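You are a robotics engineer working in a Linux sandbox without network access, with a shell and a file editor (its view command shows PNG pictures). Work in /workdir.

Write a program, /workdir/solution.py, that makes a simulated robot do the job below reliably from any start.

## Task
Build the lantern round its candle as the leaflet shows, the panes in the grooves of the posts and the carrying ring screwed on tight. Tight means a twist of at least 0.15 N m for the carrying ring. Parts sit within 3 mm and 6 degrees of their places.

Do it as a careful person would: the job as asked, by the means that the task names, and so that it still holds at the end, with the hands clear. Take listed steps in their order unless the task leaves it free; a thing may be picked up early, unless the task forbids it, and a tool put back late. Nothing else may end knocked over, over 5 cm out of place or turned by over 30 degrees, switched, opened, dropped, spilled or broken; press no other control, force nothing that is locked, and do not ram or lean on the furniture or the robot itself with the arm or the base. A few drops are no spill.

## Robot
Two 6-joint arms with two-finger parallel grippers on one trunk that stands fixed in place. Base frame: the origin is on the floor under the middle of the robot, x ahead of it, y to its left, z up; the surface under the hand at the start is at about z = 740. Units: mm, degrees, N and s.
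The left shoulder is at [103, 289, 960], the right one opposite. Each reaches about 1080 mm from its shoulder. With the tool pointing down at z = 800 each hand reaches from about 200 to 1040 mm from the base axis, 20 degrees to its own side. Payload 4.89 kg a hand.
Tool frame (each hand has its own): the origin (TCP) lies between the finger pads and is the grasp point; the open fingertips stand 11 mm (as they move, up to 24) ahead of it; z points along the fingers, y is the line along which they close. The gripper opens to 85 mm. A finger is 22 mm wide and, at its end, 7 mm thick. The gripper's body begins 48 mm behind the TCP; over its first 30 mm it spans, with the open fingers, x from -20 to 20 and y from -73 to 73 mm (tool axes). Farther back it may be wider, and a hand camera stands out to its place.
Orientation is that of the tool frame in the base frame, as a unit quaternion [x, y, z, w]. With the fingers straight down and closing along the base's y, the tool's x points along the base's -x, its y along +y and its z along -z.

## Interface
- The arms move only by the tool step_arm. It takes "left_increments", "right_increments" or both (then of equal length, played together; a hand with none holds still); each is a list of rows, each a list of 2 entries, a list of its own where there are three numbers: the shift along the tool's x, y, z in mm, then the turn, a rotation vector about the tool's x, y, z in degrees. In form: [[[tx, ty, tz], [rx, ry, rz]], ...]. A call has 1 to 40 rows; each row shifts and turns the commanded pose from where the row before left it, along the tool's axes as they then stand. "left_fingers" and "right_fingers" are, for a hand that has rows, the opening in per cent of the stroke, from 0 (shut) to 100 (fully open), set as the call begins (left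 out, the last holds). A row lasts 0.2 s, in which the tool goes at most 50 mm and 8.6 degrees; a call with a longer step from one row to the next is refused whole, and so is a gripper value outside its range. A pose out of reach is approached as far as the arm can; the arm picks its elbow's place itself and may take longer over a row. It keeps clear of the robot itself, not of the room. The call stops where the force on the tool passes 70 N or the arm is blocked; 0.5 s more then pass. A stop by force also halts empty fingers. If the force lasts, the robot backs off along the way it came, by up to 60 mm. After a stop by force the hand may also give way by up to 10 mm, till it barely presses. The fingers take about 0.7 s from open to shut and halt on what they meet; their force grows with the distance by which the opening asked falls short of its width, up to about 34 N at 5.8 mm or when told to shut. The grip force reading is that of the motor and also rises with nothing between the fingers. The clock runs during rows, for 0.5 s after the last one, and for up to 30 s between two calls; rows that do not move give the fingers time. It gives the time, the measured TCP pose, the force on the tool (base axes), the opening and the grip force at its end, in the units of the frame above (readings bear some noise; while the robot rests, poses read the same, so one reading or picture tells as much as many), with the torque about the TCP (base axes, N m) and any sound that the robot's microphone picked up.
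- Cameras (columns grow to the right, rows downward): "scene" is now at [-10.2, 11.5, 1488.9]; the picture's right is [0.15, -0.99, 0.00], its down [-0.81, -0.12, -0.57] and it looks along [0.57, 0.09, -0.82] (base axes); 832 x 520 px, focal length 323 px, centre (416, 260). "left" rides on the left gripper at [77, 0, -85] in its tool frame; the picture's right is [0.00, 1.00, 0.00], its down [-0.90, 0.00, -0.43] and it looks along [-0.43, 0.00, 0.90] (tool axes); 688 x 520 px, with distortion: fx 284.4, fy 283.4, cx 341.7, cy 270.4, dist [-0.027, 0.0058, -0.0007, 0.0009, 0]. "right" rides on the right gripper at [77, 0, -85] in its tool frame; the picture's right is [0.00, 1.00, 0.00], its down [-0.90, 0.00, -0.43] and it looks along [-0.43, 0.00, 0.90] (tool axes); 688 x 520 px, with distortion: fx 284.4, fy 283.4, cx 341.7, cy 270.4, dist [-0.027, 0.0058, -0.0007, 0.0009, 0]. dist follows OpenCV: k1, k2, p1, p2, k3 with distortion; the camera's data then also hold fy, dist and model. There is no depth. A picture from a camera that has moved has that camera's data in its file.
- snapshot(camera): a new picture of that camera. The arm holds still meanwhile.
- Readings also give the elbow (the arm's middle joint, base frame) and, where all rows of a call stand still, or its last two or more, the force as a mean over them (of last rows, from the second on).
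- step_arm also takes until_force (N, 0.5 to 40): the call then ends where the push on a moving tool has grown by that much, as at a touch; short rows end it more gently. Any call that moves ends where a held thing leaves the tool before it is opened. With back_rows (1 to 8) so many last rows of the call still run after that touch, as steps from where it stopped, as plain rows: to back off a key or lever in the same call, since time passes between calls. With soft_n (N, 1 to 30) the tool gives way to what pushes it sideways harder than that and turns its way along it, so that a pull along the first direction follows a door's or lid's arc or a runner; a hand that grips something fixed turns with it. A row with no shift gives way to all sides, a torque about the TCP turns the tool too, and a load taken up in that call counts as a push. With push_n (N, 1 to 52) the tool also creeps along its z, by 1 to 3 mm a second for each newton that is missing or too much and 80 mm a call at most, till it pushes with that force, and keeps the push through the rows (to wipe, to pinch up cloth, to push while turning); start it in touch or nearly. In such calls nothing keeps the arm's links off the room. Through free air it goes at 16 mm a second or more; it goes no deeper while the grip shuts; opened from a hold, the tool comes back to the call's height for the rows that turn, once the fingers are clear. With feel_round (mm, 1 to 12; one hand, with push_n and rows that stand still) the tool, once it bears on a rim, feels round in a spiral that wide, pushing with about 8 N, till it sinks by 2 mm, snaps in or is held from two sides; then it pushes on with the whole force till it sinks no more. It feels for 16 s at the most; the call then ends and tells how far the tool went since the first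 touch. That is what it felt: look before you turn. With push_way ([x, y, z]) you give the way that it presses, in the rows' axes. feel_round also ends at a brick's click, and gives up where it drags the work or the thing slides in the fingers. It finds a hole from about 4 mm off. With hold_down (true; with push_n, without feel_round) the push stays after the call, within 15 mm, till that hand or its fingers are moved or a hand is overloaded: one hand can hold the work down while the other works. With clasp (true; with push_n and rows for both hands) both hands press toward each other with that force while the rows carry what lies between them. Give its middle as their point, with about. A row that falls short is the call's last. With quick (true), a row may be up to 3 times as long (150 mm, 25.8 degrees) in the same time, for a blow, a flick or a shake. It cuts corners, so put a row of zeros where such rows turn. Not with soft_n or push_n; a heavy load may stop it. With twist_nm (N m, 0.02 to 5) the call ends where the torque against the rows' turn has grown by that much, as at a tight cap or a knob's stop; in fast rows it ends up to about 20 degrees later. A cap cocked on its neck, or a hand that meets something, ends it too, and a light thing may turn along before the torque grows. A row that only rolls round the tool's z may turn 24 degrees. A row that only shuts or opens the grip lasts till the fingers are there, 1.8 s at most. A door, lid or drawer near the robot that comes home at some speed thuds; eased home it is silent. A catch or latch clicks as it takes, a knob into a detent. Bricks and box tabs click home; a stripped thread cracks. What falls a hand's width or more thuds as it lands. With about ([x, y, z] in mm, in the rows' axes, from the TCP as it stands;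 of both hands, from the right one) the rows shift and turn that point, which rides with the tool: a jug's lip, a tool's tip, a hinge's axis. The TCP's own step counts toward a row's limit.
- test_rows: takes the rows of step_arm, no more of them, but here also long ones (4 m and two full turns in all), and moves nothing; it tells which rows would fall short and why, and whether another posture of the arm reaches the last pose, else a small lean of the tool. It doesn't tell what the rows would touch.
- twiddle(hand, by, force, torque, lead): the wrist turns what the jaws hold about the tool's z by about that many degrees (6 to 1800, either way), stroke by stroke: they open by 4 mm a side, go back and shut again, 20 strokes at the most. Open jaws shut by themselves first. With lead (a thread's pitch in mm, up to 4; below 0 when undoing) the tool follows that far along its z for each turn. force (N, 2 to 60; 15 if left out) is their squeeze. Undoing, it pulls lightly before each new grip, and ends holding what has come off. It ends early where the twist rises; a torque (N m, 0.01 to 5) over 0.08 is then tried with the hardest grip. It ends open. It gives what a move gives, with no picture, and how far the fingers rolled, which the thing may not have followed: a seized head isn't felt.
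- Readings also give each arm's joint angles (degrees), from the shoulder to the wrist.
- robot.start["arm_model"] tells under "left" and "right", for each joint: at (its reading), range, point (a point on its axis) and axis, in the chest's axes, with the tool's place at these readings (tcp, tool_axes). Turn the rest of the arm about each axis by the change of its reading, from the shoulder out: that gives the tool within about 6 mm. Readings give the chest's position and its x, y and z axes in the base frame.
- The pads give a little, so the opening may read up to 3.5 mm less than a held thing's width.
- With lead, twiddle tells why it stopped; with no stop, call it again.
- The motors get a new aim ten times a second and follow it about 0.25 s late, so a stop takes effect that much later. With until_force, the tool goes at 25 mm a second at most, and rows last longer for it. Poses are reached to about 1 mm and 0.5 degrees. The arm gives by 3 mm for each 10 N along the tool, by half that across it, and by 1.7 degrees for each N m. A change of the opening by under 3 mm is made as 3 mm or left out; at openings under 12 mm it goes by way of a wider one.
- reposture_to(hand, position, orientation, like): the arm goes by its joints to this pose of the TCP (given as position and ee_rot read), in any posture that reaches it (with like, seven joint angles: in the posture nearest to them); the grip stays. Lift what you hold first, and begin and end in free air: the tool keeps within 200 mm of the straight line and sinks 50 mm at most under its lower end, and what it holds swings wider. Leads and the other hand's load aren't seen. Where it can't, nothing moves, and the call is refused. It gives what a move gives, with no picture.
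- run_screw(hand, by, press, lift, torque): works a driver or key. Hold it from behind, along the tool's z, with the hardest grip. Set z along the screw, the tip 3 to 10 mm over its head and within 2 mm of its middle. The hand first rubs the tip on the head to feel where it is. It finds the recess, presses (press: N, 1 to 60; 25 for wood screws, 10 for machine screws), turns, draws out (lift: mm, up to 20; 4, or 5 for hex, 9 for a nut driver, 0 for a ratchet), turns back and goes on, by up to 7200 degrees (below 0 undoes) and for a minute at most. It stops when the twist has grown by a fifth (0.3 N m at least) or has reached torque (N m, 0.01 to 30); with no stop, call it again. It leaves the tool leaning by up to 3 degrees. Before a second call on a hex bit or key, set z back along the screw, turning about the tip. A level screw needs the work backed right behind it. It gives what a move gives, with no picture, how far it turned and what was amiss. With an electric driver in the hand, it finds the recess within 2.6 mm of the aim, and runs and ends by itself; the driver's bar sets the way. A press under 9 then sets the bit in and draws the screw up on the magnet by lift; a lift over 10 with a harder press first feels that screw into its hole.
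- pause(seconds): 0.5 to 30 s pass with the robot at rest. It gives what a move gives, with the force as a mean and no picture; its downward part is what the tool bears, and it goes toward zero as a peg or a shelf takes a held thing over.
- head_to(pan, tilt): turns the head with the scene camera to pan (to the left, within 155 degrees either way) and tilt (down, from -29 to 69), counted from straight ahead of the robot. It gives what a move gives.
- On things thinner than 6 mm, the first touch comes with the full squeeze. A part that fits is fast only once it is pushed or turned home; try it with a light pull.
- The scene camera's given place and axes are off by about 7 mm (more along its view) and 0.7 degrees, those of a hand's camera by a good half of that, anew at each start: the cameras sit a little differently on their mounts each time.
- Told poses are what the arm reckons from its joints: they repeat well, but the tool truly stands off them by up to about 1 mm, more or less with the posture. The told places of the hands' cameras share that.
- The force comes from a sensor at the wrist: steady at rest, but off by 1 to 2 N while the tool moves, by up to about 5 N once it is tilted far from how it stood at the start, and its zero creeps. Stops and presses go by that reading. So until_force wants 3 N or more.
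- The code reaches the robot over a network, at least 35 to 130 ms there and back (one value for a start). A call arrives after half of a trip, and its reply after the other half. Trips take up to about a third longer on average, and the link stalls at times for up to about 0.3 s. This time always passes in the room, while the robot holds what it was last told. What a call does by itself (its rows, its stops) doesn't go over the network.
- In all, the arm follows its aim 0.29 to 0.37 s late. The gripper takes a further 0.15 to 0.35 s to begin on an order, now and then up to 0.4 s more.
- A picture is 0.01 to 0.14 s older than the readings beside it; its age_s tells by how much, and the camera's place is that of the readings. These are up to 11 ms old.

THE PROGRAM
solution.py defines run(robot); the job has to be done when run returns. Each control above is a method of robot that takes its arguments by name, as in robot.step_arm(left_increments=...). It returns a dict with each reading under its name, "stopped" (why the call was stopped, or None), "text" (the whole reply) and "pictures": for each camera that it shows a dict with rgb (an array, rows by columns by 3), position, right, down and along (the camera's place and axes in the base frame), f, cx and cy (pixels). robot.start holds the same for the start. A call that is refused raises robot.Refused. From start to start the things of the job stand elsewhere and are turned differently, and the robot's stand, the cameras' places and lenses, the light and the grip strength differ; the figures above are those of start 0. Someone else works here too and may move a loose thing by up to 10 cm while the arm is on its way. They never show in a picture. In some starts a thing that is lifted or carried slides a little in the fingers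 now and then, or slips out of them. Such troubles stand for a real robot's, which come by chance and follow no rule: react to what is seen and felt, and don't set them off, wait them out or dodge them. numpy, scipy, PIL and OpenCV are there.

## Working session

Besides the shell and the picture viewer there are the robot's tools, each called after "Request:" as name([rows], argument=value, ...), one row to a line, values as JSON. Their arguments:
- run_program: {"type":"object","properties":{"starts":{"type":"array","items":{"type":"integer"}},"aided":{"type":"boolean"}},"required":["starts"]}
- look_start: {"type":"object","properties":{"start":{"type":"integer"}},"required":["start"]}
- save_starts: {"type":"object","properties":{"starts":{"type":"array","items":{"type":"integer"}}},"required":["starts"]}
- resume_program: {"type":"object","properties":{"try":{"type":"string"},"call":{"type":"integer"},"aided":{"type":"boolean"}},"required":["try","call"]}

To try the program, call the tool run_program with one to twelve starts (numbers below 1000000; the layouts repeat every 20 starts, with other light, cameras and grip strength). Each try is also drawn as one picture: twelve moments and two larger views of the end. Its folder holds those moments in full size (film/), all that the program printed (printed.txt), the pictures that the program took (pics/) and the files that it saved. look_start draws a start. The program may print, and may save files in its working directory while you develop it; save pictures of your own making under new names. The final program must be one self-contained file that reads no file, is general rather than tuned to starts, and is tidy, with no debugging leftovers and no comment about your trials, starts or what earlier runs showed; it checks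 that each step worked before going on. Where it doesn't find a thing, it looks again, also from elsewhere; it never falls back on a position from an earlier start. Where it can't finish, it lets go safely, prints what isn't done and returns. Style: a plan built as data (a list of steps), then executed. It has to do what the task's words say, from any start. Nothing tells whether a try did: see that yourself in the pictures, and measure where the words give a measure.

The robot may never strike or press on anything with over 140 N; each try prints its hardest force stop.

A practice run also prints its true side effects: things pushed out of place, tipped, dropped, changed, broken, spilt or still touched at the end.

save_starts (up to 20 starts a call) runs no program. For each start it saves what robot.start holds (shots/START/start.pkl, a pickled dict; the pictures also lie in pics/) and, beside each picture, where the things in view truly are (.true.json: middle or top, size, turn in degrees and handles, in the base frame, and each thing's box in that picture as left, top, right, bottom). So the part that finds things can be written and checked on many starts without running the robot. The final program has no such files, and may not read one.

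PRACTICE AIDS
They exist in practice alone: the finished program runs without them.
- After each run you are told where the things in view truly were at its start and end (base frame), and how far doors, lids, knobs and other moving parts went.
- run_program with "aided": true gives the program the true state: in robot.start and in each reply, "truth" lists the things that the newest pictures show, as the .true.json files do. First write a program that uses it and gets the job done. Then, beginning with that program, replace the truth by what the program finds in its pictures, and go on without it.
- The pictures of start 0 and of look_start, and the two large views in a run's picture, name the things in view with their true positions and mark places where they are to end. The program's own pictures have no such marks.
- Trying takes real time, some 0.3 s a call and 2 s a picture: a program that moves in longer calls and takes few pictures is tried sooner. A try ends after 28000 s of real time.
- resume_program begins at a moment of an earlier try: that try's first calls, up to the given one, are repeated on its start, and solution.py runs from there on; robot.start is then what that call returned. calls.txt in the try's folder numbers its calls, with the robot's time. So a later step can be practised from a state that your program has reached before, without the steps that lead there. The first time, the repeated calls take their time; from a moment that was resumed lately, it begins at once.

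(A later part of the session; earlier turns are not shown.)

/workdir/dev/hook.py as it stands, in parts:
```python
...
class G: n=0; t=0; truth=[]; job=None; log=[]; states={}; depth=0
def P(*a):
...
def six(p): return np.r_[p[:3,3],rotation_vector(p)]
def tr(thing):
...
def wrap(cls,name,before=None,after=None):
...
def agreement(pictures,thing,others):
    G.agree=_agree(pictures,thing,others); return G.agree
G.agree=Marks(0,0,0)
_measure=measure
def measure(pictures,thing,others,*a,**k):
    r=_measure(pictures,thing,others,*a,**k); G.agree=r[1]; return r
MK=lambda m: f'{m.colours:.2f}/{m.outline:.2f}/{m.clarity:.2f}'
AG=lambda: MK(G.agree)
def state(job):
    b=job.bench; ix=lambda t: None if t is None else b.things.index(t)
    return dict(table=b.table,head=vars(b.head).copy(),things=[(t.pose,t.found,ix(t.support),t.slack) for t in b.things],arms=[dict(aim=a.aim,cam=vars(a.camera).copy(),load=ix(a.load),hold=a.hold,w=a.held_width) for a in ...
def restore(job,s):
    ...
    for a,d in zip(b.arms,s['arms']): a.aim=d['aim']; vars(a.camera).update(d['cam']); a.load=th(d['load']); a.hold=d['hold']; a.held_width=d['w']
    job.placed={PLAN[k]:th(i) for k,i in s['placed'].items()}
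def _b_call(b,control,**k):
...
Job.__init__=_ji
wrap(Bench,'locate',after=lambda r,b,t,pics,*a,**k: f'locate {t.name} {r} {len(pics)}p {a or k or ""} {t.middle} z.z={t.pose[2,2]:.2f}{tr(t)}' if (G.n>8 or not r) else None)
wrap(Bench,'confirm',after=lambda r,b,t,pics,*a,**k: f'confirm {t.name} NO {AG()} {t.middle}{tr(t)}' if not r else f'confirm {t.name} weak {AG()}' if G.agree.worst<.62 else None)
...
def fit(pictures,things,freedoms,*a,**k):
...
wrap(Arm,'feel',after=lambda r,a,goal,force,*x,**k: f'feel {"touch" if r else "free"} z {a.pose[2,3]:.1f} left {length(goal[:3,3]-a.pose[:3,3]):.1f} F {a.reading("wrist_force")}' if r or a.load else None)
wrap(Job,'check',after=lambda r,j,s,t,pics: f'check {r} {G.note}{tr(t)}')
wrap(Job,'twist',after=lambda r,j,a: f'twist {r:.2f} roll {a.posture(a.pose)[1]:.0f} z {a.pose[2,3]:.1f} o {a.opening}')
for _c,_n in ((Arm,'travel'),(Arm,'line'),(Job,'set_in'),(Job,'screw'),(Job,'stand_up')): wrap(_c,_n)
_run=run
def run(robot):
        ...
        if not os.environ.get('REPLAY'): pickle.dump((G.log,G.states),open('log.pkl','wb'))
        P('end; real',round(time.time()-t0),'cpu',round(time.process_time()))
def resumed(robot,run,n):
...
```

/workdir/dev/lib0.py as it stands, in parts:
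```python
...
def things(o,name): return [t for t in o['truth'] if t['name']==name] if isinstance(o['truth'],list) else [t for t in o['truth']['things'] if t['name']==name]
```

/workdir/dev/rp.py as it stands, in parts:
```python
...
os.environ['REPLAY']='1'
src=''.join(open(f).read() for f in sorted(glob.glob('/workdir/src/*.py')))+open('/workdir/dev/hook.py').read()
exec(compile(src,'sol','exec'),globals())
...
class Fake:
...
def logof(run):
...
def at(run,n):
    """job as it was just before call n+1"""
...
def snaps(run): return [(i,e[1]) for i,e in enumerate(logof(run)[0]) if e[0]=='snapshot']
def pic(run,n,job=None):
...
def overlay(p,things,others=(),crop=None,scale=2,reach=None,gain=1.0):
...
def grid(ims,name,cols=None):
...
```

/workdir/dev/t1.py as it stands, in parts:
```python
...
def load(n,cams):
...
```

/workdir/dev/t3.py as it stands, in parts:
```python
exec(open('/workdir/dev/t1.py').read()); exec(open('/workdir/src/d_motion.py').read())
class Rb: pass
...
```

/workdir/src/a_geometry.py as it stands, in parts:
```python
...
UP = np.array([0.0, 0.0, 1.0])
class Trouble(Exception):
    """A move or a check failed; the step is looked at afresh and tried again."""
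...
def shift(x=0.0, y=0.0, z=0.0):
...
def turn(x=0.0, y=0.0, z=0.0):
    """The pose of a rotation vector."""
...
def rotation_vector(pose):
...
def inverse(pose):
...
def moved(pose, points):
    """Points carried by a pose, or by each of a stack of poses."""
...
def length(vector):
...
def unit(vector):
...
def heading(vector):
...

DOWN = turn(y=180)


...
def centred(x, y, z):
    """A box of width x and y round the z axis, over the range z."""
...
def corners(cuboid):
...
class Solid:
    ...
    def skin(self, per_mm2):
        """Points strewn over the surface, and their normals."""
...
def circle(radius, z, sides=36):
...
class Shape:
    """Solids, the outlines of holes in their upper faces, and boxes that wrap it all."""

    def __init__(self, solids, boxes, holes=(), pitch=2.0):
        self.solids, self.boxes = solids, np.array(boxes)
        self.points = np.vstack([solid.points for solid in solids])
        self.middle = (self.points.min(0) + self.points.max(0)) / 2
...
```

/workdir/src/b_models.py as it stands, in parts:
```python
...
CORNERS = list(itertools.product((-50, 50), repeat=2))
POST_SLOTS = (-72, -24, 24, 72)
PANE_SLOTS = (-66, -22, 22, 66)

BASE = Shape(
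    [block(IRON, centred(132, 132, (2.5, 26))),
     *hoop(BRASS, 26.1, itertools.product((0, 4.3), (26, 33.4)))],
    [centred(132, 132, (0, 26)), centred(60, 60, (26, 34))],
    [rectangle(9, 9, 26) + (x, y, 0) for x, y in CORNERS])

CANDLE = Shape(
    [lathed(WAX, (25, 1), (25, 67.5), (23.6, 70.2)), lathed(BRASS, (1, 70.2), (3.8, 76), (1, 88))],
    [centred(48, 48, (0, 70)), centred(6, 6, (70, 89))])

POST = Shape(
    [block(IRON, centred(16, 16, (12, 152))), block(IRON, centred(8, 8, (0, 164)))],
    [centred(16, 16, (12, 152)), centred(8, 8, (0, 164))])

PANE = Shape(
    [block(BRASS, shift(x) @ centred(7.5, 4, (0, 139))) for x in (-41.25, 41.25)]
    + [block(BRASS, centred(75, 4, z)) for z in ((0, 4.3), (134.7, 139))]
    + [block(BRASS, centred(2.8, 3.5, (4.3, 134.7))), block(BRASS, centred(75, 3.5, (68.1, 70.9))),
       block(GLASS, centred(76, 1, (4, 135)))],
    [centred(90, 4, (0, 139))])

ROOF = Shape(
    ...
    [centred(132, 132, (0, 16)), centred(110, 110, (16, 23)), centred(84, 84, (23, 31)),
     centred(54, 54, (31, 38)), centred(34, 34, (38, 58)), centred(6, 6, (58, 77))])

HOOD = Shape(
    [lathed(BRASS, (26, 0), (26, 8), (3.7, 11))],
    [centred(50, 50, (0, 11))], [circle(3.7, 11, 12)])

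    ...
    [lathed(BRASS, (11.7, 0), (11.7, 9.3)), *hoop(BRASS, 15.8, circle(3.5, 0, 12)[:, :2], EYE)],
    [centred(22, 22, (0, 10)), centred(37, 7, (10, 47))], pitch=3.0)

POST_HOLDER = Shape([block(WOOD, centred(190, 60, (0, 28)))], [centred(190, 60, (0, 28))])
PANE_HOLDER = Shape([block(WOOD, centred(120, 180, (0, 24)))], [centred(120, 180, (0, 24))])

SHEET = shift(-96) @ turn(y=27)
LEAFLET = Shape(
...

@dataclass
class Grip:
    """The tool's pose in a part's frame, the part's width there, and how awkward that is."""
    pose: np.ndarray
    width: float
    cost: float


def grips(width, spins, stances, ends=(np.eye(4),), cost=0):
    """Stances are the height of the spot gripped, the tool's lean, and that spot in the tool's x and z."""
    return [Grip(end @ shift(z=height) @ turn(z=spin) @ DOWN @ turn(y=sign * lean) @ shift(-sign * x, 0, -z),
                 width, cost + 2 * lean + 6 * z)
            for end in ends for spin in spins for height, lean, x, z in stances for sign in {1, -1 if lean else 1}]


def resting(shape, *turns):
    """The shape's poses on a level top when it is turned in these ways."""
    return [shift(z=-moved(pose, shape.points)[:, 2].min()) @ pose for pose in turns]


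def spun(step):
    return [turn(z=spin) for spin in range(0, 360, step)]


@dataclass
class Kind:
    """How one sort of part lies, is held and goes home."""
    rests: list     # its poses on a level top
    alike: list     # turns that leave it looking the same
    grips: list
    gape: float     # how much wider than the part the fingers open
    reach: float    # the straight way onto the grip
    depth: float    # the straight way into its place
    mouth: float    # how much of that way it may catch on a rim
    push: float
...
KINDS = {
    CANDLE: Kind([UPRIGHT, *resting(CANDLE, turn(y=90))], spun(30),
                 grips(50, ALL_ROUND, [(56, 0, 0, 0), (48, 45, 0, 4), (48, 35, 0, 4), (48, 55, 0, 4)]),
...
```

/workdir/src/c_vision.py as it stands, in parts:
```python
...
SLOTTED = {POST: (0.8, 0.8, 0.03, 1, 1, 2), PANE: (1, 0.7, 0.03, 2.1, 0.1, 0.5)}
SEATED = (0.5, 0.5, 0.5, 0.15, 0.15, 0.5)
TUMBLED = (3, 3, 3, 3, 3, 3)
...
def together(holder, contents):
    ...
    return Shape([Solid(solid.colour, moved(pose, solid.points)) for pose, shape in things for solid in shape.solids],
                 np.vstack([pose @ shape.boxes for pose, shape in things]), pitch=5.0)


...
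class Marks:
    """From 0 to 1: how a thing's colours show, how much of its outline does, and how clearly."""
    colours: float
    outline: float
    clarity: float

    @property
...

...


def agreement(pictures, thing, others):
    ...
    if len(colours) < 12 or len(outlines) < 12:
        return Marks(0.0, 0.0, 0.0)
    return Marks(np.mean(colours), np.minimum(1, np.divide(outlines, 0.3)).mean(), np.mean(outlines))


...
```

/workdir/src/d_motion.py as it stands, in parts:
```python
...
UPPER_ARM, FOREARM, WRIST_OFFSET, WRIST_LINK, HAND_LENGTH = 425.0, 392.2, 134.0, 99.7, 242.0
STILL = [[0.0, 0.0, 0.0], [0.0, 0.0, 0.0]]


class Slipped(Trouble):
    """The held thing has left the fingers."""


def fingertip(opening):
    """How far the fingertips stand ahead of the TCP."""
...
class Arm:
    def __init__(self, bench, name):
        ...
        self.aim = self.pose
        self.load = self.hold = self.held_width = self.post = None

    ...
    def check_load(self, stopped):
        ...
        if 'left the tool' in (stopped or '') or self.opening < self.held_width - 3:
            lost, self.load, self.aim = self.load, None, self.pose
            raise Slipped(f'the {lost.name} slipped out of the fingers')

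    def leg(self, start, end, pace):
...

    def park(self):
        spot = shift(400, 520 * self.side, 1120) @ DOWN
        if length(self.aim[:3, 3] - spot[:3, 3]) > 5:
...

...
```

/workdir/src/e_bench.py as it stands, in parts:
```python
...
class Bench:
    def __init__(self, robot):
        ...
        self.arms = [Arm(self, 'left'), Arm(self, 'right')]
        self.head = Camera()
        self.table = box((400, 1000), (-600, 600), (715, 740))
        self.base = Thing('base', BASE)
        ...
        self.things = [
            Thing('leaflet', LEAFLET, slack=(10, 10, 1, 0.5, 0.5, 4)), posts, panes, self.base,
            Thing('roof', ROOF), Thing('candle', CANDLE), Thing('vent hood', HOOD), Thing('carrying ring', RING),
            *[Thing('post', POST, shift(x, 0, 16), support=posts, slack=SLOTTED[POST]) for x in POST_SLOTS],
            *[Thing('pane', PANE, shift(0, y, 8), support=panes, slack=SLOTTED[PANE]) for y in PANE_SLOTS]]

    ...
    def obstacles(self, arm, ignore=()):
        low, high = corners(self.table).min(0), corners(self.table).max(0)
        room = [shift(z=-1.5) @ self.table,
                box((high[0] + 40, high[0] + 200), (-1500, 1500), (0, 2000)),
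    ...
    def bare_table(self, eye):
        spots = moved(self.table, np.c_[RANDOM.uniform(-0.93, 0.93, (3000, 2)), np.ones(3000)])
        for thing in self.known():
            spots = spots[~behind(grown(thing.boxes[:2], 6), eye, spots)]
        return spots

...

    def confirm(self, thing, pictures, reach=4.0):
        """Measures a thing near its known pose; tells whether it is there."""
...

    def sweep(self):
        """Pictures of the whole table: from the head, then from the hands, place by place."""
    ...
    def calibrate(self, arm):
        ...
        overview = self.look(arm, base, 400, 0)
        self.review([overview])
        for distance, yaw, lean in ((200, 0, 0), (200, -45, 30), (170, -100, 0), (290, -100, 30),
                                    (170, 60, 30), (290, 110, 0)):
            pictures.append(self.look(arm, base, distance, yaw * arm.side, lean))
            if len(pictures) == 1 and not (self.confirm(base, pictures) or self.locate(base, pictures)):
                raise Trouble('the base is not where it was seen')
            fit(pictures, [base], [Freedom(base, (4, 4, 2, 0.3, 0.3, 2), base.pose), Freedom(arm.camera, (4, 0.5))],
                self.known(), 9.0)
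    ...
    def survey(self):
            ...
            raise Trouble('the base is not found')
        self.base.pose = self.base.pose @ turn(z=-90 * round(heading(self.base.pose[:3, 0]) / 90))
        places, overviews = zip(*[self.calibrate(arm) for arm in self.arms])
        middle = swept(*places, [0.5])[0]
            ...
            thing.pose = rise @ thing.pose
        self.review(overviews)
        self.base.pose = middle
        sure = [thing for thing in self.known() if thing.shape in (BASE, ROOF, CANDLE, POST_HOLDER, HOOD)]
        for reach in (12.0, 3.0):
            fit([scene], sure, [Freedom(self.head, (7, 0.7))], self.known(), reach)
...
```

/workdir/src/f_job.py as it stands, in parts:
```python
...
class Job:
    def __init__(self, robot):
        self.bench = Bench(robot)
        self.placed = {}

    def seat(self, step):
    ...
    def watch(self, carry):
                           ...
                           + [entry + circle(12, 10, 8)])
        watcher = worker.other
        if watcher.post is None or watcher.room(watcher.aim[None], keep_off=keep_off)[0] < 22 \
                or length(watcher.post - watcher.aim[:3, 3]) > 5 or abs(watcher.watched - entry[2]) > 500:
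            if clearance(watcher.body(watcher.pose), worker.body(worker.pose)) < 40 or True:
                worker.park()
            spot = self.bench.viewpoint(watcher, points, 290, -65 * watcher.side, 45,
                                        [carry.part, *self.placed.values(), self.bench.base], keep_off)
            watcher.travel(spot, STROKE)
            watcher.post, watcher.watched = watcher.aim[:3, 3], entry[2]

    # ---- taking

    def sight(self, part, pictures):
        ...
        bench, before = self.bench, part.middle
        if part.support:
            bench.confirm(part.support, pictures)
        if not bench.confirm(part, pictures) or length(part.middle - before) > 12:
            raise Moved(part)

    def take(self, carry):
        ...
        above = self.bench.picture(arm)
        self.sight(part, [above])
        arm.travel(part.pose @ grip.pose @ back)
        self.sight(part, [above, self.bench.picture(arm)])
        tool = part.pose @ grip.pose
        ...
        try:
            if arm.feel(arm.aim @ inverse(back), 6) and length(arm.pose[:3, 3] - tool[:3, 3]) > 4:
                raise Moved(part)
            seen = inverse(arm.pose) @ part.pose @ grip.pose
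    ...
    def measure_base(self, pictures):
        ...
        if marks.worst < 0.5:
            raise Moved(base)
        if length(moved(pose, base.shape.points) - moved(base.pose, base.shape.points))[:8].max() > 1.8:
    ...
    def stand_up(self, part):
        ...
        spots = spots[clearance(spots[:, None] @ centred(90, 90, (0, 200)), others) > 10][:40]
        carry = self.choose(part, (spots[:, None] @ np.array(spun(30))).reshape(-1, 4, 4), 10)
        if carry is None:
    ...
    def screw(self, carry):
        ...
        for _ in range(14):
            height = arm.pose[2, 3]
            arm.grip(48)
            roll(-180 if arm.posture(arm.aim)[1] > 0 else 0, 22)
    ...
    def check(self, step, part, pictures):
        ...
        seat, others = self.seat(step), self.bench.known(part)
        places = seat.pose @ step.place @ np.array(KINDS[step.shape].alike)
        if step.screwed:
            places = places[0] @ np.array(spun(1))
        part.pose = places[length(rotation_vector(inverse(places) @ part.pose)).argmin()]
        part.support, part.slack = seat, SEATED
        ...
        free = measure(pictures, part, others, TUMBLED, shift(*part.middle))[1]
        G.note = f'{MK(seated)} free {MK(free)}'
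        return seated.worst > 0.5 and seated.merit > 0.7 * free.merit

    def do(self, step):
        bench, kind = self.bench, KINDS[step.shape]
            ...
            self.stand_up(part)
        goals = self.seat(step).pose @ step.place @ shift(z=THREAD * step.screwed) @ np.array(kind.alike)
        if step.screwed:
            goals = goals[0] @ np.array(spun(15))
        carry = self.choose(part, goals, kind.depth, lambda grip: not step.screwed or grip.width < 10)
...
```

```bash
cd /workdir; cat > tmp/q.py <<'E'
exec(open('/workdir/dev/rp.py').read())
ims=[]
for run,n in (('024_start3',37),('024_start4',37)):
    j=at(run,n-1); p=pic(run,n); c=[t for t in j.bench.things if t.name=='candle'][0]
    print(run,c.middle,tr(c))
    ims.append(overlay(p,[c],crop=(0,0,688,520),scale=1))
for run in ('024_start6','024_start8'):
    for n in (45,46):
        j=at(run,n-1); p=pic(run,n); b=j.bench
        ims.append(overlay(p,[b.base],b.known(b.base),crop=(0,0,688,520),scale=1))
        print(run,n,MK(agreement([p],b.base,b.known(b.base))), six(b.base.pose))
grid(ims,'a',2)
E
python3 tmp/q.py
```

```text
024_start3 [ 714.8 -160.7  765.5]  true [703.0, -157.0, 784.0] tilt 0 d=[ 11.8  -3.7 -18.5]
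024_start4 [ 427.9 -343.   785.3]  true [432.0, -359.0, 784.0] tilt 0 d=[-4.1 16.   1.3]
024_start6 45 0.49/0.07/0.02 [489.8 -50.8 741.3   0.   -0.1 134.9]
024_start6 46 0.82/0.35/0.21 [489.8 -50.8 741.3   0.   -0.1 134.9]
024_start8 45 0.72/0.33/0.24 [641.3  49.2 741.5  -0.   -0.1  44.9]
024_start8 46 0.71/0.27/0.16 [641.3  49.2 741.5  -0.   -0.1  44.9]
```

View /workdir/tmp/a.png

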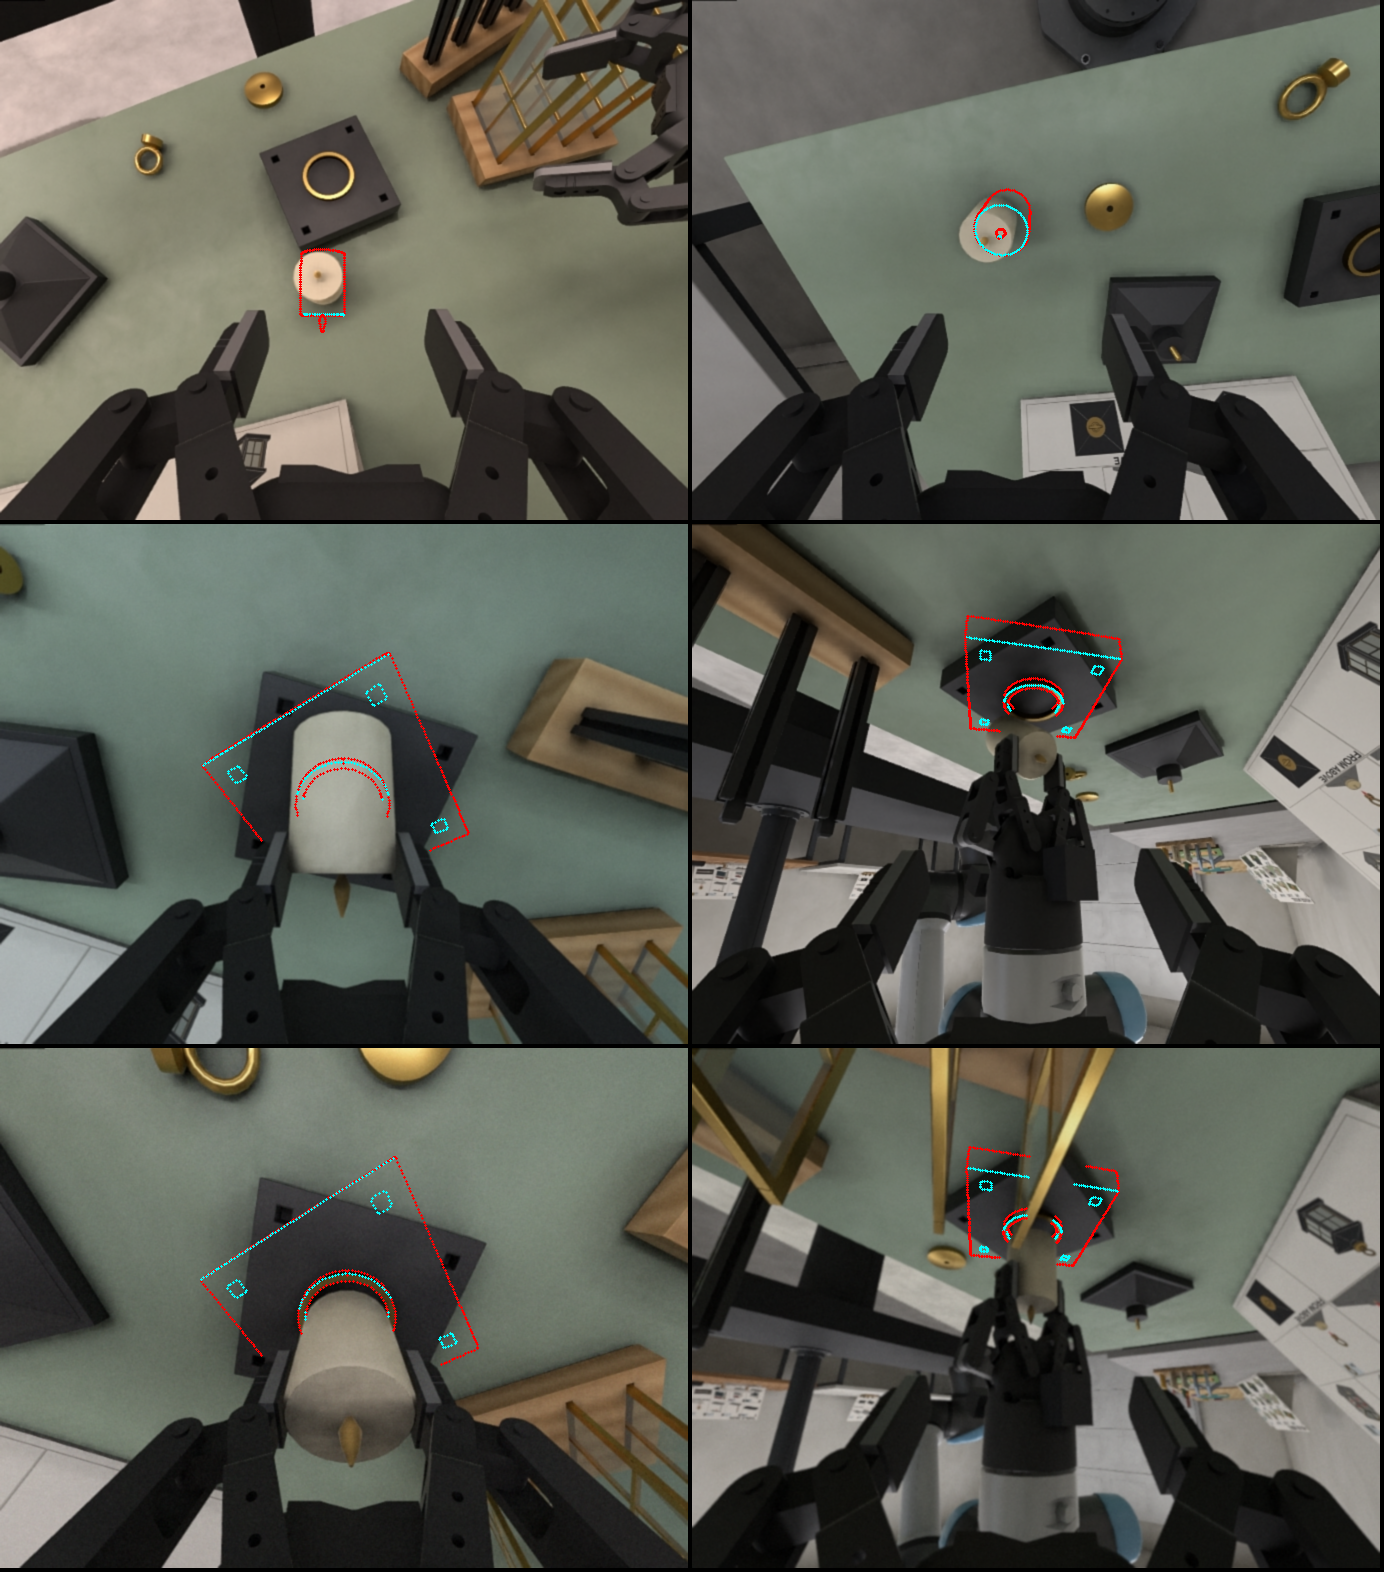

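```bash
cd /workdir; for s in 3 4 5 6 7 8 9 10; do stat -c '%y %n' runs/024_start$s/pics/000_scene.png runs/024_start$s/dev.txt runs/024_start$s/log.pkl 2>/dev/null | cut -c12-19,36- | tr '\n' ' '; echo; done; ls runs/024_start5 | head -20; du -sh runs; df -h /workdir | tail -1; cat tmp/res.py; head -c 1500 shots/0/pics/000_scene.true.json
```

```text
00:00:00 runs/024_start3/pics/000_scene.png 10:04:31 runs/024_start3/dev.txt 10:04:31 runs/024_start3/log.pkl 
00:00:00 runs/024_start4/pics/000_scene.png 10:04:13 runs/024_start4/dev.txt 10:04:13 runs/024_start4/log.pkl 
00:00:00 runs/024_start5/pics/000_scene.png 10:21:29 runs/024_start5/dev.txt 10:21:29 runs/024_start5/log.pkl 
00:00:00 runs/024_start6/pics/000_scene.png 10:05:11 runs/024_start6/dev.txt 10:05:11 runs/024_start6/log.pkl 
00:00:00 runs/024_start7/pics/000_scene.png 10:03:55 runs/024_start7/dev.txt 10:03:55 runs/024_start7/log.pkl 
00:00:00 runs/024_start8/pics/000_scene.png 10:05:35 runs/024_start8/dev.txt 10:05:35 runs/024_start8/log.pkl 
00:00:00 runs/024_start9/pics/000_scene.png 10:05:09 runs/024_start9/dev.txt 10:05:09 runs/024_start9/log.pkl 
00:00:00 runs/024_start10/pics/000_scene.png 10:03:46 runs/024_start10/dev.txt 10:03:46 runs/024_start10/log.pkl 
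calls.txt
dev.txt
film
film.png
log.pkl
pics
printed.txt
solution.py
1.2G	runs
/dev/vda        252G  2.7G   79G   4% /
def dev_run(robot):
    job=Job(robot); job.bench.survey(); execute(job)
    if len(job.placed)<len(PLAN):
        b=job.bench
        for arm in b.arms:
            try: arm.line(shift(z=max(10,1050-arm.aim[2,3]))@arm.aim)
            except Trouble: pass
            b.picture(arm); arm.park()
        b.picture()
{"time_s": 0.0, "things": [{"name": "battery candle", "centre": [310.0, 84.0, 784.0], "size": [50.0, 50.0, 89.0], "yaw": -82.0, "tilt": 0, "foot_top_z": [740.0, 829.0], "box": [396, 304, 418, 336]}, {"name": "corner post", "centre": [399.0, 474.0, 838.0], "size": [16.0, 16.0, 164.0], "yaw": -68.0, "tilt": 0, "foot_top_z": [756.0, 920.0], "box": [238, 232, 268, 273]}, {"name": "corner post", "centre": [417.0, 430.0, 838.0], "size": [16.0, 16.0, 164.0], "yaw": -68.0, "tilt": 0, "foot_top_z": [756.0, 920.0], "box": [260, 229, 287, 270]}, {"name": "corner post", "centre": [435.0, 385.0, 838.0], "size": [16.0, 16.0, 164.0], "yaw": -68.0, "tilt": 0, "foot_top_z": [756.0, 920.0], "box": [282, 225, 306, 266]}, {"name": "corner post", "centre": [453.0, 341.0, 838.0], "size": [16.0, 16.0, 164.0], "yaw": -68.0, "tilt": 0, "foot_top_z": [756.0, 920.0], "box": [303, 221, 324, 263]}, {"name": "framed pane", "centre": [604.0, 425.0, 818.0], "size": [90.0, 4.0, 139.0], "yaw": 16.0, "tilt": 3, "foot_top_z": [748.0, 887.0], "box": [296, 173, 310, 223]}, {"name": "framed pane", "centre": [614.0, 388.0, 818.0], "size": [90.0, 4.0, 139.0], "yaw": 16.0, "tilt": 3, "foot_top_z": [748.0, 887.0], "box": [309, 172, 325, 227]}, {"name": "framed pane", "centre": [628.0, 340.0, 818.0], "size": [90.0, 4.0, 139.0], "yaw": 16.0, "tilt": 3, "foot_top_z": [748.0, 887.0], "box":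 [331, 171, 339, 225]}, {"name": "framed pane", "centre": [638.0, 304.0, 818.0], "size": [90.0, 4.0, 139.0], "yaw": 16.0, "tilt": 3, "
```

```bash
cd /workdir; cp -r src tmp/src_v1; python3 - <<'E'
import re
def sub(path, old, new):
    s=open(path).read(); assert s.count(old)==1,(path,old[:50],s.count(old)); open(path,'w').write(s.replace(old,new))
A,B,C,D,E_,F=['src/'+n for n in ('a_geometry.py','b_models.py','c_vision.py','d_motion.py','e_bench.py','f_job.py')]
# symmetric poses belong to the shape
sub(A,'''DOWN = turn(y=180)
''','''def spun(step):
    return np.array([turn(z=spin) for spin in range(0, 360, step)])


def least_turned(poses, like):
    return poses[length(rotation_vector(inverse(poses) @ like)).argmin()]


UPRIGHT, DOWN = np.eye(4), turn(y=180)
''')
sub(A,'''    """Solids, the outlines of holes in their upper faces, and boxes that wrap it all."""

    def __init__(self, solids, boxes, holes=(), pitch=2.0):
        self.solids, self.boxes = solids, np.array(boxes)
''','''    """Solids, boxes that wrap them, the turns that leave it alike, and the outlines of holes in its top."""

    def __init__(self, solids, boxes, alike=(UPRIGHT,), holes=(), pitch=2.0):
        self.solids, self.boxes, self.alike = solids, np.array(boxes), np.array(alike)
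''')
sub(B,'''PANE_SLOTS = (-66, -22, 22, 66)
''','''PANE_SLOTS = (-66, -22, 22, 66)
POST_ENDS = (UPRIGHT, shift(z=164) @ DOWN)
PANE_ENDS = (UPRIGHT, shift(z=139) @ DOWN)
''')
sub(B,'''centred(60, 60, (26, 34))],
''','''centred(60, 60, (26, 34))], spun(90),
''')
sub(B,"centred(6, 6, (70, 89))])","centred(6, 6, (70, 89))], spun(30))")
sub(B,"[centred(16, 16, (12, 152)), centred(8, 8, (0, 164))])","[centred(16, 16, (12, 152)), centred(8, 8, (0, 164))], [end @ spin for end in POST_ENDS for spin in spun(90)])")
sub(B,"[centred(90, 4, (0, 139))])","[centred(90, 4, (0, 139))], [end @ spin for end in PANE_ENDS for spin in spun(180)])")
sub(B,"centred(6, 6, (58, 77))])","centred(6, 6, (58, 77))], spun(90))")
sub(B,"[centred(50, 50, (0, 11))], [circle","[centred(50, 50, (0, 11))], spun(30), [circle")
sub(B,"centred(37, 7, (10, 47))], pitch","centred(37, 7, (10, 47))], spun(180), pitch")
sub(B,"[centred(190, 60, (0, 28))])","[centred(190, 60, (0, 28))], spun(180))")
sub(B,"[centred(120, 180, (0, 24))])","[centred(120, 180, (0, 24))], spun(180))")
s=open(B).read()
s=s[:s.index('def spun(step)')]+'''@dataclass
class Kind:
    """How one sort of part lies, is held and goes home."""
    rests: list     # its poses on a level top
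    grips: list
    gape: float     # how much wider than the part the fingers open
    reach: float    # the straight way onto the grip
    depth: float    # the straight way into its place
    mouth: float    # how much of that way it may catch on a rim
    push: float
    play: tuple     # how far it may sit off in the fingers: along and round the tool's x, y and z


ALL_ROUND = range(0, 360, 15)
KINDS = {
    CANDLE: Kind([UPRIGHT, *resting(CANDLE, turn(y=90))],
                 grips(50, ALL_ROUND, [(56, 0, 0, 0), (48, 45, 0, 4), (48, 35, 0, 4), (48, 55, 0, 4)]),
                 gape=20, reach=65, depth=7.5, mouth=5, push=5, play=(1.5, 0.8, 4, 0.5, 2, 0.1)),
    POST: Kind(resting(POST, turn(y=90)),
               grips(16, range(0, 360, 90), [(129, 0, 0, 0)] + [(135, lean, 5, z) for lean in (35, 45, 55)
                                                                 for z in (8, 14, 17, 19, 21, 23)], POST_ENDS),
               gape=18, reach=75, depth=12, mouth=6, push=5, play=(1.5, 0.8, 4, 0.2, 1.5, 0.03)),
    PANE: Kind(resting(PANE, turn(x=90)), grips(4, (0, 180), [(130, 0, 0, 0)], PANE_ENDS),
               gape=13, reach=50, depth=152, mouth=19, push=6, play=(2, 0.8, 3, 0.3, 1.5, 0.2)),
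    ROOF: Kind([UPRIGHT], grips(34, ALL_ROUND, [(64, 0, 0, 0)]),
               gape=18, reach=55, depth=12, mouth=6, push=8, play=(1.5, 0.8, 3, 0.5, 2, 3)),
    HOOD: Kind([UPRIGHT], grips(52, ALL_ROUND, [(5, 0, 0, 17)]),
               gape=18, reach=40, depth=18, mouth=10, push=5, play=(1.5, 0.8, 2, 1, 2, 0.1)),
    RING: Kind(resting(RING, turn(y=102.6) @ turn(z=90), UPRIGHT),
               grips(7, (0, 180), [(39, 0, 0, 0)])
               + grips(38, (90, 270), [(29, lean, 6.3, z) for lean in (57, 67, 78) for z in (17.5, 18.5, 19.5)]),
               gape=16, reach=50, depth=4, mouth=3, push=3, play=(1.5, 0.8, 2, 0.3, 3, 0.2)),
}
'''
open(B,'w').write(s)
sub(C,"np.vstack([pose @ shape.boxes for pose, shape in things]), pitch=5.0)","np.vstack([pose @ shape.boxes for pose, shape in things]), holder.shape.alike, pitch=5.0)")

sub(D,'''    def park(self):
''','''    def rise(self):
        """Lifts the hand, feeling its way, till it is above all that may lie on the table."""
        lift = self.bench.level + LITTER + 25 - self.lowest()
        inward = unit((self.shoulder - self.aim[:3, 3]) * (1, 1, 0))
        goals = np.array([shift(*lift * (UP + slope * inward)) @ self.aim for slope in (0, 0.2, 0.5, -0.2, -0.5)])
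        if lift > 0:
            self.feel(goals[self.posture(goals)[0].argmax()], 12, 5.0)

    def lowest(self):
        boxes = [*self.aim @ hand_boxes(self.opening), *(self.load.boxes if self.load else ())]
        return min(corners(cuboid)[:, 2].min() for cuboid in boxes)

    def park(self):
''')
sub(D,'''STILL = [''','''LITTER = 190.0    # the most that a lost part may stand over the table
STILL = [''')
sub(D,'''            lost, self.load, self.aim = self.load, None, self.pose
            raise Slipped(''','''            lost, self.load, self.aim = self.load, None, self.pose
            lost.found = False
            raise Trouble(''')
sub(D,'''class Slipped(Trouble):
    """The held thing has left the fingers."""


''','')
sub(D,"self.load = self.hold = self.held_width = self.post = None","self.load = self.hold = self.held_width = None")

s=open(E_).read()
s=s.replace('''        self.head = Camera()
''','''        self.head, self.wary = Camera(), False
''')
s=s.replace('''        room = [shift(z=-1.5) @ self.table,''','''        room = [shift(z=LITTER - 20 if self.wary else -1.5) @ self.table,''')
a,b=s.index('    def confirm('),s.index('    def sweep(')
s=s[:a]+'''    def candidates(self, thing, pictures, tumbled=False):
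        """The poses in which the pictures may show a thing, with what it bears, each with its marks."""
        riders = self.riders(thing)
        shape = together(thing, riders) if riders else thing.shape
        others = self.known(thing, *riders)
        rests = (KINDS[shape].rests if shape in KINDS else []) + [UPRIGHT] * (tumbled or shape not in KINDS)
        slack = TUMBLED if tumbled else PROPPED if shape is LEAFLET else STANDING
        for pose in search(pictures, shape, rests, others, self.table, tumbled):
            trial = Thing(thing.name, shape, pose, slack=slack)
            fit(pictures, [trial], [Freedom(trial, slack, trial.pivot)], others)
            yield trial, agreement(pictures, trial, others)

    def adopt(self, thing, trial):
        self.move(thing, least_turned(trial.pose @ thing.shape.alike, thing.pose))
        thing.slack, thing.support = trial.slack, trial.support
        for each in (thing, *self.riders(thing)):
            each.found = True

    def confirm(self, thing, pictures, slack=None):
        """Measures a thing near its known pose; tells whether it is there."""
        pose, marks = measure(pictures, thing, self.known(thing), slack)
        if marks.worst > 0.5:
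            self.move(thing, pose)
        return marks.worst > 0.5

    def locate(self, thing, pictures):
        """Measures a thing where it was, and if it shows badly there, looks for it all over the pictures."""
        trials = []
        if thing.found:
            pose, marks = measure(pictures, thing, self.known(thing))
            trials.append((replace(thing, pose=pose), marks))
        if not trials or marks.worst < 0.72 and not thing.support:
            trials += self.candidates(thing, pictures)
        trial, marks = max(trials, key=lambda entry: entry[1].merit, default=(None, Marks()))
        if marks.worst > 0.48:
            self.adopt(thing, trial)
        return marks.worst > 0.48

    def review(self, pictures, *but):
        """Checks every loose thing that the pictures show well, and finds those that have moved."""
        for thing in self.known(*[arm.load for arm in self.arms], *but):
            if not thing.support and self.in_view(thing, pictures) > 0.6:
                self.locate(thing, pictures)

    def homes(self, part):
        """The part as it would stand in each free slot of its holder."""
        holder = {POST: self.things[1], PANE: self.things[2]}.get(part.shape)
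        for slot in SLOTS.get(part.shape, ()):
            pose = holder.pose @ slot
            if all(length((other.pose @ shift(*other.foot) - pose)[:3, 3]) > 10 for other in self.riders(holder)):
                yield replace(part, pose=pose, support=holder, slack=SLOTTED[part.shape])

    def views(self, thing, points, distance, angles):
        """Pictures of the points from several sides, taken by the nearest free hand."""
        arm = min((arm for arm in self.arms if not arm.load), key=lambda arm: length(arm.shoulder - points.mean(0)))
        arm.other.park()
        pictures = []
        for yaw, lean in angles:
            arm.travel(self.viewpoint(arm, points, distance, yaw, lean, [thing]), STROKE)
            pictures.append(self.picture(arm))
        return pictures

    def hunt(self, thing, hints=()):
        """Finds a lost thing: first round the spot where it last was, then anywhere on the table."""
        self.wary = True
        spot = circle(70, 0, 12) + (*thing.middle[:2], self.level + 40)
        near = self.views(thing, spot, 370, [(0, 0), (70, 30), (-70, 30)])
        for pictures in itertools.chain([near], ([picture] for picture in self.sweep())):
            others = self.known(thing, *self.riders(thing))
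            trials = [(replace(hint, pose=pose), marks) for hint in (*hints, *self.homes(thing))
                      for pose, marks in [measure(pictures, hint, others)]]
            trials += self.candidates(thing, pictures)
            if thing.shape in KINDS and max((marks.worst for _, marks in trials), default=0) < 0.75:
                trials += self.candidates(thing, pictures, tumbled=True)
            for trial, marks in sorted(trials, key=lambda entry: -entry[1].merit)[:2]:
                if marks.worst > 0.35:
                    close = self.views(thing, moved(trial.pose, trial.shape.skin[0][:40]), 270, [(30, 15), (-60, 30)])
                    trial.pose, marks = measure(close + pictures, trial, others)
                    if marks.worst > 0.55:
                        self.adopt(thing, trial)
                        self.wary = False
                        return
        raise Trouble(f'the {thing.name} is not found')

'''+s[b:]
s=s.replace("Thing('leaflet', LEAFLET, slack=(10, 10, 1, 0.5, 0.5, 4))","Thing('leaflet', LEAFLET)")
s=s.replace('''            *[Thing('post', POST, shift(x, 0, 16), support=posts, slack=SLOTTED[POST]) for x in POST_SLOTS],
            *[Thing('pane', PANE, shift(0, y, 8), support=panes, slack=SLOTTED[PANE]) for y in PANE_SLOTS]]''','''            *[Thing('post', POST, slot, support=posts, slack=SLOTTED[POST]) for slot in SLOTS[POST]],
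            *[Thing('pane', PANE, slot, support=panes, slack=SLOTTED[PANE]) for slot in SLOTS[PANE]]]''')
s=s.replace('''        self.review([overview])
        for distance''','''        if not self.locate(base, [overview]):
            raise Trouble('the base is not where it was seen')
        for distance''')
s=s.replace('''            if len(pictures) == 1 and not (self.confirm(base, pictures) or self.locate(base, pictures)):
                raise Trouble('the base is not where it was seen')
''','''            if len(pictures) == 1:
                self.confirm(base, pictures, (4, 4, 5, 0.3, 0.3, 2))
''')
s=s.replace('''        self.base.pose = self.base.pose @ turn(z=-90 * round(heading(self.base.pose[:3, 0]) / 90))
''','')
s=s.replace('''        self.review(overviews)
        self.base.pose = middle
''','''        self.base.pose = middle
        self.review(overviews, self.base)
''')
s=s.replace('''        for thing in self.known():
            if thing.shape is LEAFLET:
                self.locate(thing, [scene])''','''        for thing in self.known():
            if not thing.support and (thing.shape is LEAFLET or self.in_view(thing, overviews) <= 0.6):
                self.locate(thing, [scene])''')
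open(E_,'w').write(s)
sub(B,'''POST_SLOTS = (-72, -24, 24, 72)
PANE_SLOTS = (-66, -22, 22, 66)
''','')
sub(B,'''SHEET = shift''','''SLOTS = {POST: [shift(x, 0, 16) for x in (-72, -24, 24, 72)], PANE: [shift(0, y, 8) for y in (-66, -22, 22, 66)]}

SHEET = shift''')
sub(C,"SEATED = (","PROPPED = (10, 10, 1, 0.5, 0.5, 4)\nSEATED = (")
sub(C,'''    colours: float
    outline: float
    clarity: float
''','''    colours: float = 0.0
    outline: float = 0.0
    clarity: float = 0.0
''')
s=open(C).read().replace('Marks(0.0, 0.0, 0.0)','Marks()'); open(C,'w').write(s)

s=open(F).read()
s=s.replace('''        self.placed = {}
''','''        self.placed, self.carry, self.lookout = {}, None, None
''')
a,b=s.index("        watcher = worker.other"),s.index("    # ---- taking")
s=s[:a]+'''        watcher = worker.other
        if watcher.aim is not self.lookout or watcher.room(watcher.aim[None], keep_off=keep_off)[0] < 22:
            worker.park()
            watcher.travel(self.bench.viewpoint(watcher, points, 290, -65 * watcher.side, 45,
                                                [carry.part, *self.placed.values(), self.bench.base], keep_off), STROKE)
            self.lookout = watcher.aim

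'''+s[b:]
s=s.replace('''        if part.support:
            bench.confirm(part.support, pictures)
        if not bench.confirm(part, pictures) or length(part.middle - before) > 12:
            raise Moved(part)
''','''        holder = part.support
        held_there = holder and bench.locate(holder, pictures)
        if not bench.locate(part, pictures):
            lost = holder if holder and not held_there else part
            lost.found = False
            raise Trouble(f'the {lost.name} is not where it was seen')
        if length(part.middle - before) > 12:
            raise Trouble(f'the {part.name} has moved')
''')
s=s.replace('''        self.sight(part, [above])
''','''        self.sight(part, [above])
        self.bench.review([above], part, part.support, self.bench.base, self.bench.things[0])
''')
s=s.replace('''tool[:3, 3]) > 4:
                raise Moved(part)''','''tool[:3, 3]) > 4:
                raise Trouble(f'the fingers met something on their way to the {part.name}')''')
s=s.replace('''> 2.5:
                raise Moved(part)''','''> 2.5:
                raise Trouble(f'the fingers did not shut on the {part.name}')''')
s=s.replace('''            raise Moved(base)''','''            base.found = False
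            raise Trouble('the base is not where it was seen')''')
s=s.replace("np.array(spun(30))","spun(30)").replace("np.array(spun(1))","spun(1)").replace("np.array(spun(15))","spun(15)")
s=s.replace("np.array(KINDS[step.shape].alike)","step.shape.alike").replace("np.array(kind.alike)","step.shape.alike")
s=s.replace("places[length(rotation_vector(inverse(places) @ part.pose)).argmin()]","least_turned(places, part.pose)")
s=s.replace("        G.note = f'{MK(seated)} free {MK(free)}'\n","")
s=s.replace("            height = arm.pose[2, 3]\n","")
s=s[:s.index("    def do(self, step):")]+'''    def fetch(self, step):
        """Takes up a part for the step, with the other hand watching the lantern."""
        bench, kind = self.bench, KINDS[step.shape]
        spare = [thing for thing in bench.things if thing.shape is step.shape and thing not in self.placed.values()]
        part = min(spare, key=lambda thing: (thing.support is not None, length(thing.middle - bench.base.middle)))
        if step.screwed and part.pose[2, 2] < 0.9:
            self.stand_up(part)
        goals = self.seat(step).pose @ step.place @ (shift(z=THREAD) @ spun(15) if step.screwed else step.shape.alike)
        carry = self.choose(part, goals, kind.depth, lambda grip: not step.screwed or grip.width < 10)
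        if carry is None:
            raise Trouble(f'the {part.name} cannot be reached where it lies')
        if step.screwed:
            carry.goal = goals[np.abs(carry.arm.posture(goals @ carry.grip.pose)[1] + 130).argmin()]
        self.carry = carry
        self.watch(carry)
        self.take(carry)

    def do(self, step):
        bench = self.bench
        if self.carry and self.carry.arm.load:
            self.watch(self.carry)
        else:
            self.fetch(step)
        carry, part = self.carry, self.carry.part
        self.set_in(step, carry)
        if step.screwed:
            self.screw(carry)
        self.let_go(carry)
        pictures = [bench.picture(carry.arm), bench.picture(carry.arm.other)]
        self.measure_base(pictures)
        if not self.check(step, part, pictures):
            part.found, part.support = False, None
            raise Trouble(f'the {part.name} is not seen in its place')
        self.placed[step] = part

    def recover(self, step):
        """After a trouble: lifts the hands and finds what is lost."""
        bench, seat = self.bench, self.seat(step)
        for thing in bench.things[1:]:
            if not thing.found:
                for arm in bench.arms:
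                    arm.rise()
                seated = [replace(thing, pose=seat.pose @ step.place, support=seat, slack=SEATED)]
                bench.hunt(thing, seated if thing.shape is step.shape else [])
                if thing.support is seat and thing.shape is step.shape:
                    self.placed[step] = thing


def run(robot):
    job = Job(robot)
    job.bench.survey()
    execute(job)


def execute(job):
    for step in PLAN:
        for _ in range(6):
            try:
                job.recover(step)
                if step not in job.placed:
                    job.do(step)
                break
            except Trouble as trouble:
                print(f'{step.title}: {trouble}')
                if 'cannot be reached' in str(trouble) or 'is not found' in str(trouble):
                    return
        else:
            return
    for arm in job.bench.arms:
        arm.park()
'''
open(F,'w').write(s)

H='dev/hook.py'
s=open(H).read()
s=s.replace("""after=lambda r,b,t,pics,*a,**k: f'locate {t.name} {r} {len(pics)}p {a or k or ""} {t.middle} z.z={t.pose[2,2]:.2f}{tr(t)}' if (G.n>8 or not r) else None)""",
"""before=lambda b,t,pics: setattr(G,'was',t.middle),after=lambda r,b,t,pics,*a,**k: f'locate {t.name} {r} {len(pics)}p {t.middle} z.z={t.pose[2,2]:.2f}{tr(t)}' if (G.n>8 and length(G.was-t.middle)>5 or not r) else None)
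_cand=Bench.candidates
def _c2(b,t,pics,tumbled=False):
    r=list(_cand(b,t,pics,tumbled))
    if G.n>8: P(f' cand {t.name} {len(pics)}p tumbled={tumbled}',' | '.join(f'{MK(m)} {x.middle.round()} {x.pose[2,2]:.2f}' for x,m in sorted(r,key=lambda e:-e[1].merit)[:2]))
    return r
Bench.candidates=_c2
wrap(Bench,'hunt',before=lambda b,t,*a: f'hunt {t.name} from {t.middle}',after=lambda r,b,t,*a: f'## hunted {t.name} {AG()} {t.middle} z.z={t.pose[2,2]:.2f} in {t.support and t.support.name}{tr(t)}')""")
s=s.replace("f'check {r} {G.note}{tr(t)}'","f'check {r} {MK(G.marks[-2])} free {MK(G.marks[-1])}{tr(t)}'")
s=s.replace("G.agree=r[1]; return r","G.agree=r[1]; G.marks.append(r[1]); return r").replace("G.agree=Marks(0,0,0)","G.agree=Marks(); G.marks=[]")
s=s.replace("placed={PLAN.index(s):ix(t) for s,t in job.placed.items()})","placed={PLAN.index(s):ix(t) for s,t in job.placed.items()},wary=b.wary,carry=job.carry and (b.arms.index(job.carry.arm),ix(job.carry.part),vars(job.carry.grip).copy(),job.carry.goal))")
s=s.replace("    job.placed={PLAN[k]","    c=s.get('carry'); job.carry=c and Carry(b.arms[c[0]],th(c[1]),Grip(**c[2]),c[3]); b.wary=s.get('wary',False)\n    job.placed={PLAN[k]")
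s=s.replace("(Job,'stand_up'))","(Job,'stand_up'),(Job,'fetch'),(Job,'watch'),(Arm,'follow'))")
s=s.replace("P('end; real',","P('end; placed',G.job and len(G.job.placed),'real',")
open(H,'w').write(s)
E
cat > tmp/res.py <<'E'
def dev_run(robot):
    job=Job(robot); job.bench.survey(); execute(job)
E
dev/build.sh; cat > tmp/q.py <<'E'
exec(open('/workdir/dev/rp.py').read())
import time
for run in ('024_start7','024_start6','024_start3'):
    log,_=logof(run)
    job=Job(Fake(log,0)); G.job=None; G.n=9
    # replay pictures only
    b=job.bench; t0=time.time()
    sn=snaps(run); print(run,sn[:16])
    scene=pic(run,sn[0][0]); b.measure_table(scene)
    for t in b.things:
        if not t.support: print(t.name,b.locate(t,[scene]),six(t.pose))
    print(time.time()-t0); break
E
python3 tmp/q.py 2>&1 | cut -c1-150 | tail -24
```

```text
1734 solution.py
[  9     0] locate leaflet True 1p [ 844.4 -342.6  871.7] z.z=1.00
leaflet True [ 871.9 -345.5  739.2    0.3    0.4   -7.2]
[  9     0]  cand post holder 1p tumbled=False 0.74/0.97/0.82 [444. 230. 830.] 1.00 | 0.74/0.97/0.81 [444. 231. 830.] 1.00
[  9     0] locate post holder True 1p [443.7 230.4 754. ] z.z=1.00
post holder True [443.7 230.4 740.   -0.    0.   78.7]
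[  9     0]  cand pane holder 1p tumbled=False 0.66/0.66/0.46 [683. 255. 813.] 1.00 | 0.62/0.67/0.46 [683. 254. 813.] 1.00
[  9     0] locate pane holder True 1p [682.8 254.6 752. ] z.z=1.00
pane holder True [682.8 254.6 740.   -0.    0.  -17.5]
[  9     0]  cand base 1p tumbled=False 0.87/0.98/0.81 [586. -11. 758.] 1.00 | 0.86/0.98/0.81 [586. -11. 758.] 1.00
[  9     0] locate base True 1p [586.2 -11.2 757.9] z.z=1.00
base True [586.2 -11.2 740.   -0.    0.    0.1]
[  9     0]  cand roof 1p tumbled=False 0.91/0.85/0.71 [ 565. -243.  778.] 1.00 | 0.91/0.85/0.71 [ 565. -243.  778.] 1.00
[  9     0] locate roof True 1p [ 565.1 -243.3  778. ] z.z=1.00 true [567.0, -234.0, 778.0] tilt 0 d=[-1.9 -9.3 -0. ]
roof True [ 565.1 -243.3  740.     0.     0.    19.7]
[  9     0]  cand candle 1p tumbled=False 0.81/0.99/0.74 [ 536. -460.  765.] 0.00 | 0.83/0.95/0.66 [ 520. -446.  784.] 1.00
[  9     0] locate candle True 1p [ 536.3 -459.7  765. ] z.z=0.00 true [522.0, -438.0, 784.0] tilt 0 d=[ 14.3 -21.7 -19. ]
candle True [ 502.  -431.3  765.    51.4   74.    -7.6]
[  9     0]  cand vent hood 1p tumbled=False 0.97/0.99/0.94 [421.  47. 745.] 1.00
[  9     0] locate vent hood True 1p [420.8  47.2 745.5] z.z=1.00 true [422.0, 58.0, 745.0] tilt 0 d=[ -1.2 -10.8   0.5]
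vent hood True [420.8  47.2 740.   -0.    0.    4.6]
[  9     0]  cand carrying ring 1p tumbled=False 0.97/0.98/0.74 [423. -95. 748.] -0.22 | 0.76/0.60/0.42 [418. -90. 748.] -0.22
[  9     0] locate carrying ring True 1p [422.8 -94.6 748.2] z.z=-0.22 true [424.0, -84.0, 748.0] tilt 102 d=[ -1.2 -10.6   0.2]
carrying ring True [ 438.5 -112.2  753.4  -97.6  -37.    29.6]
7.2234508991241455
```

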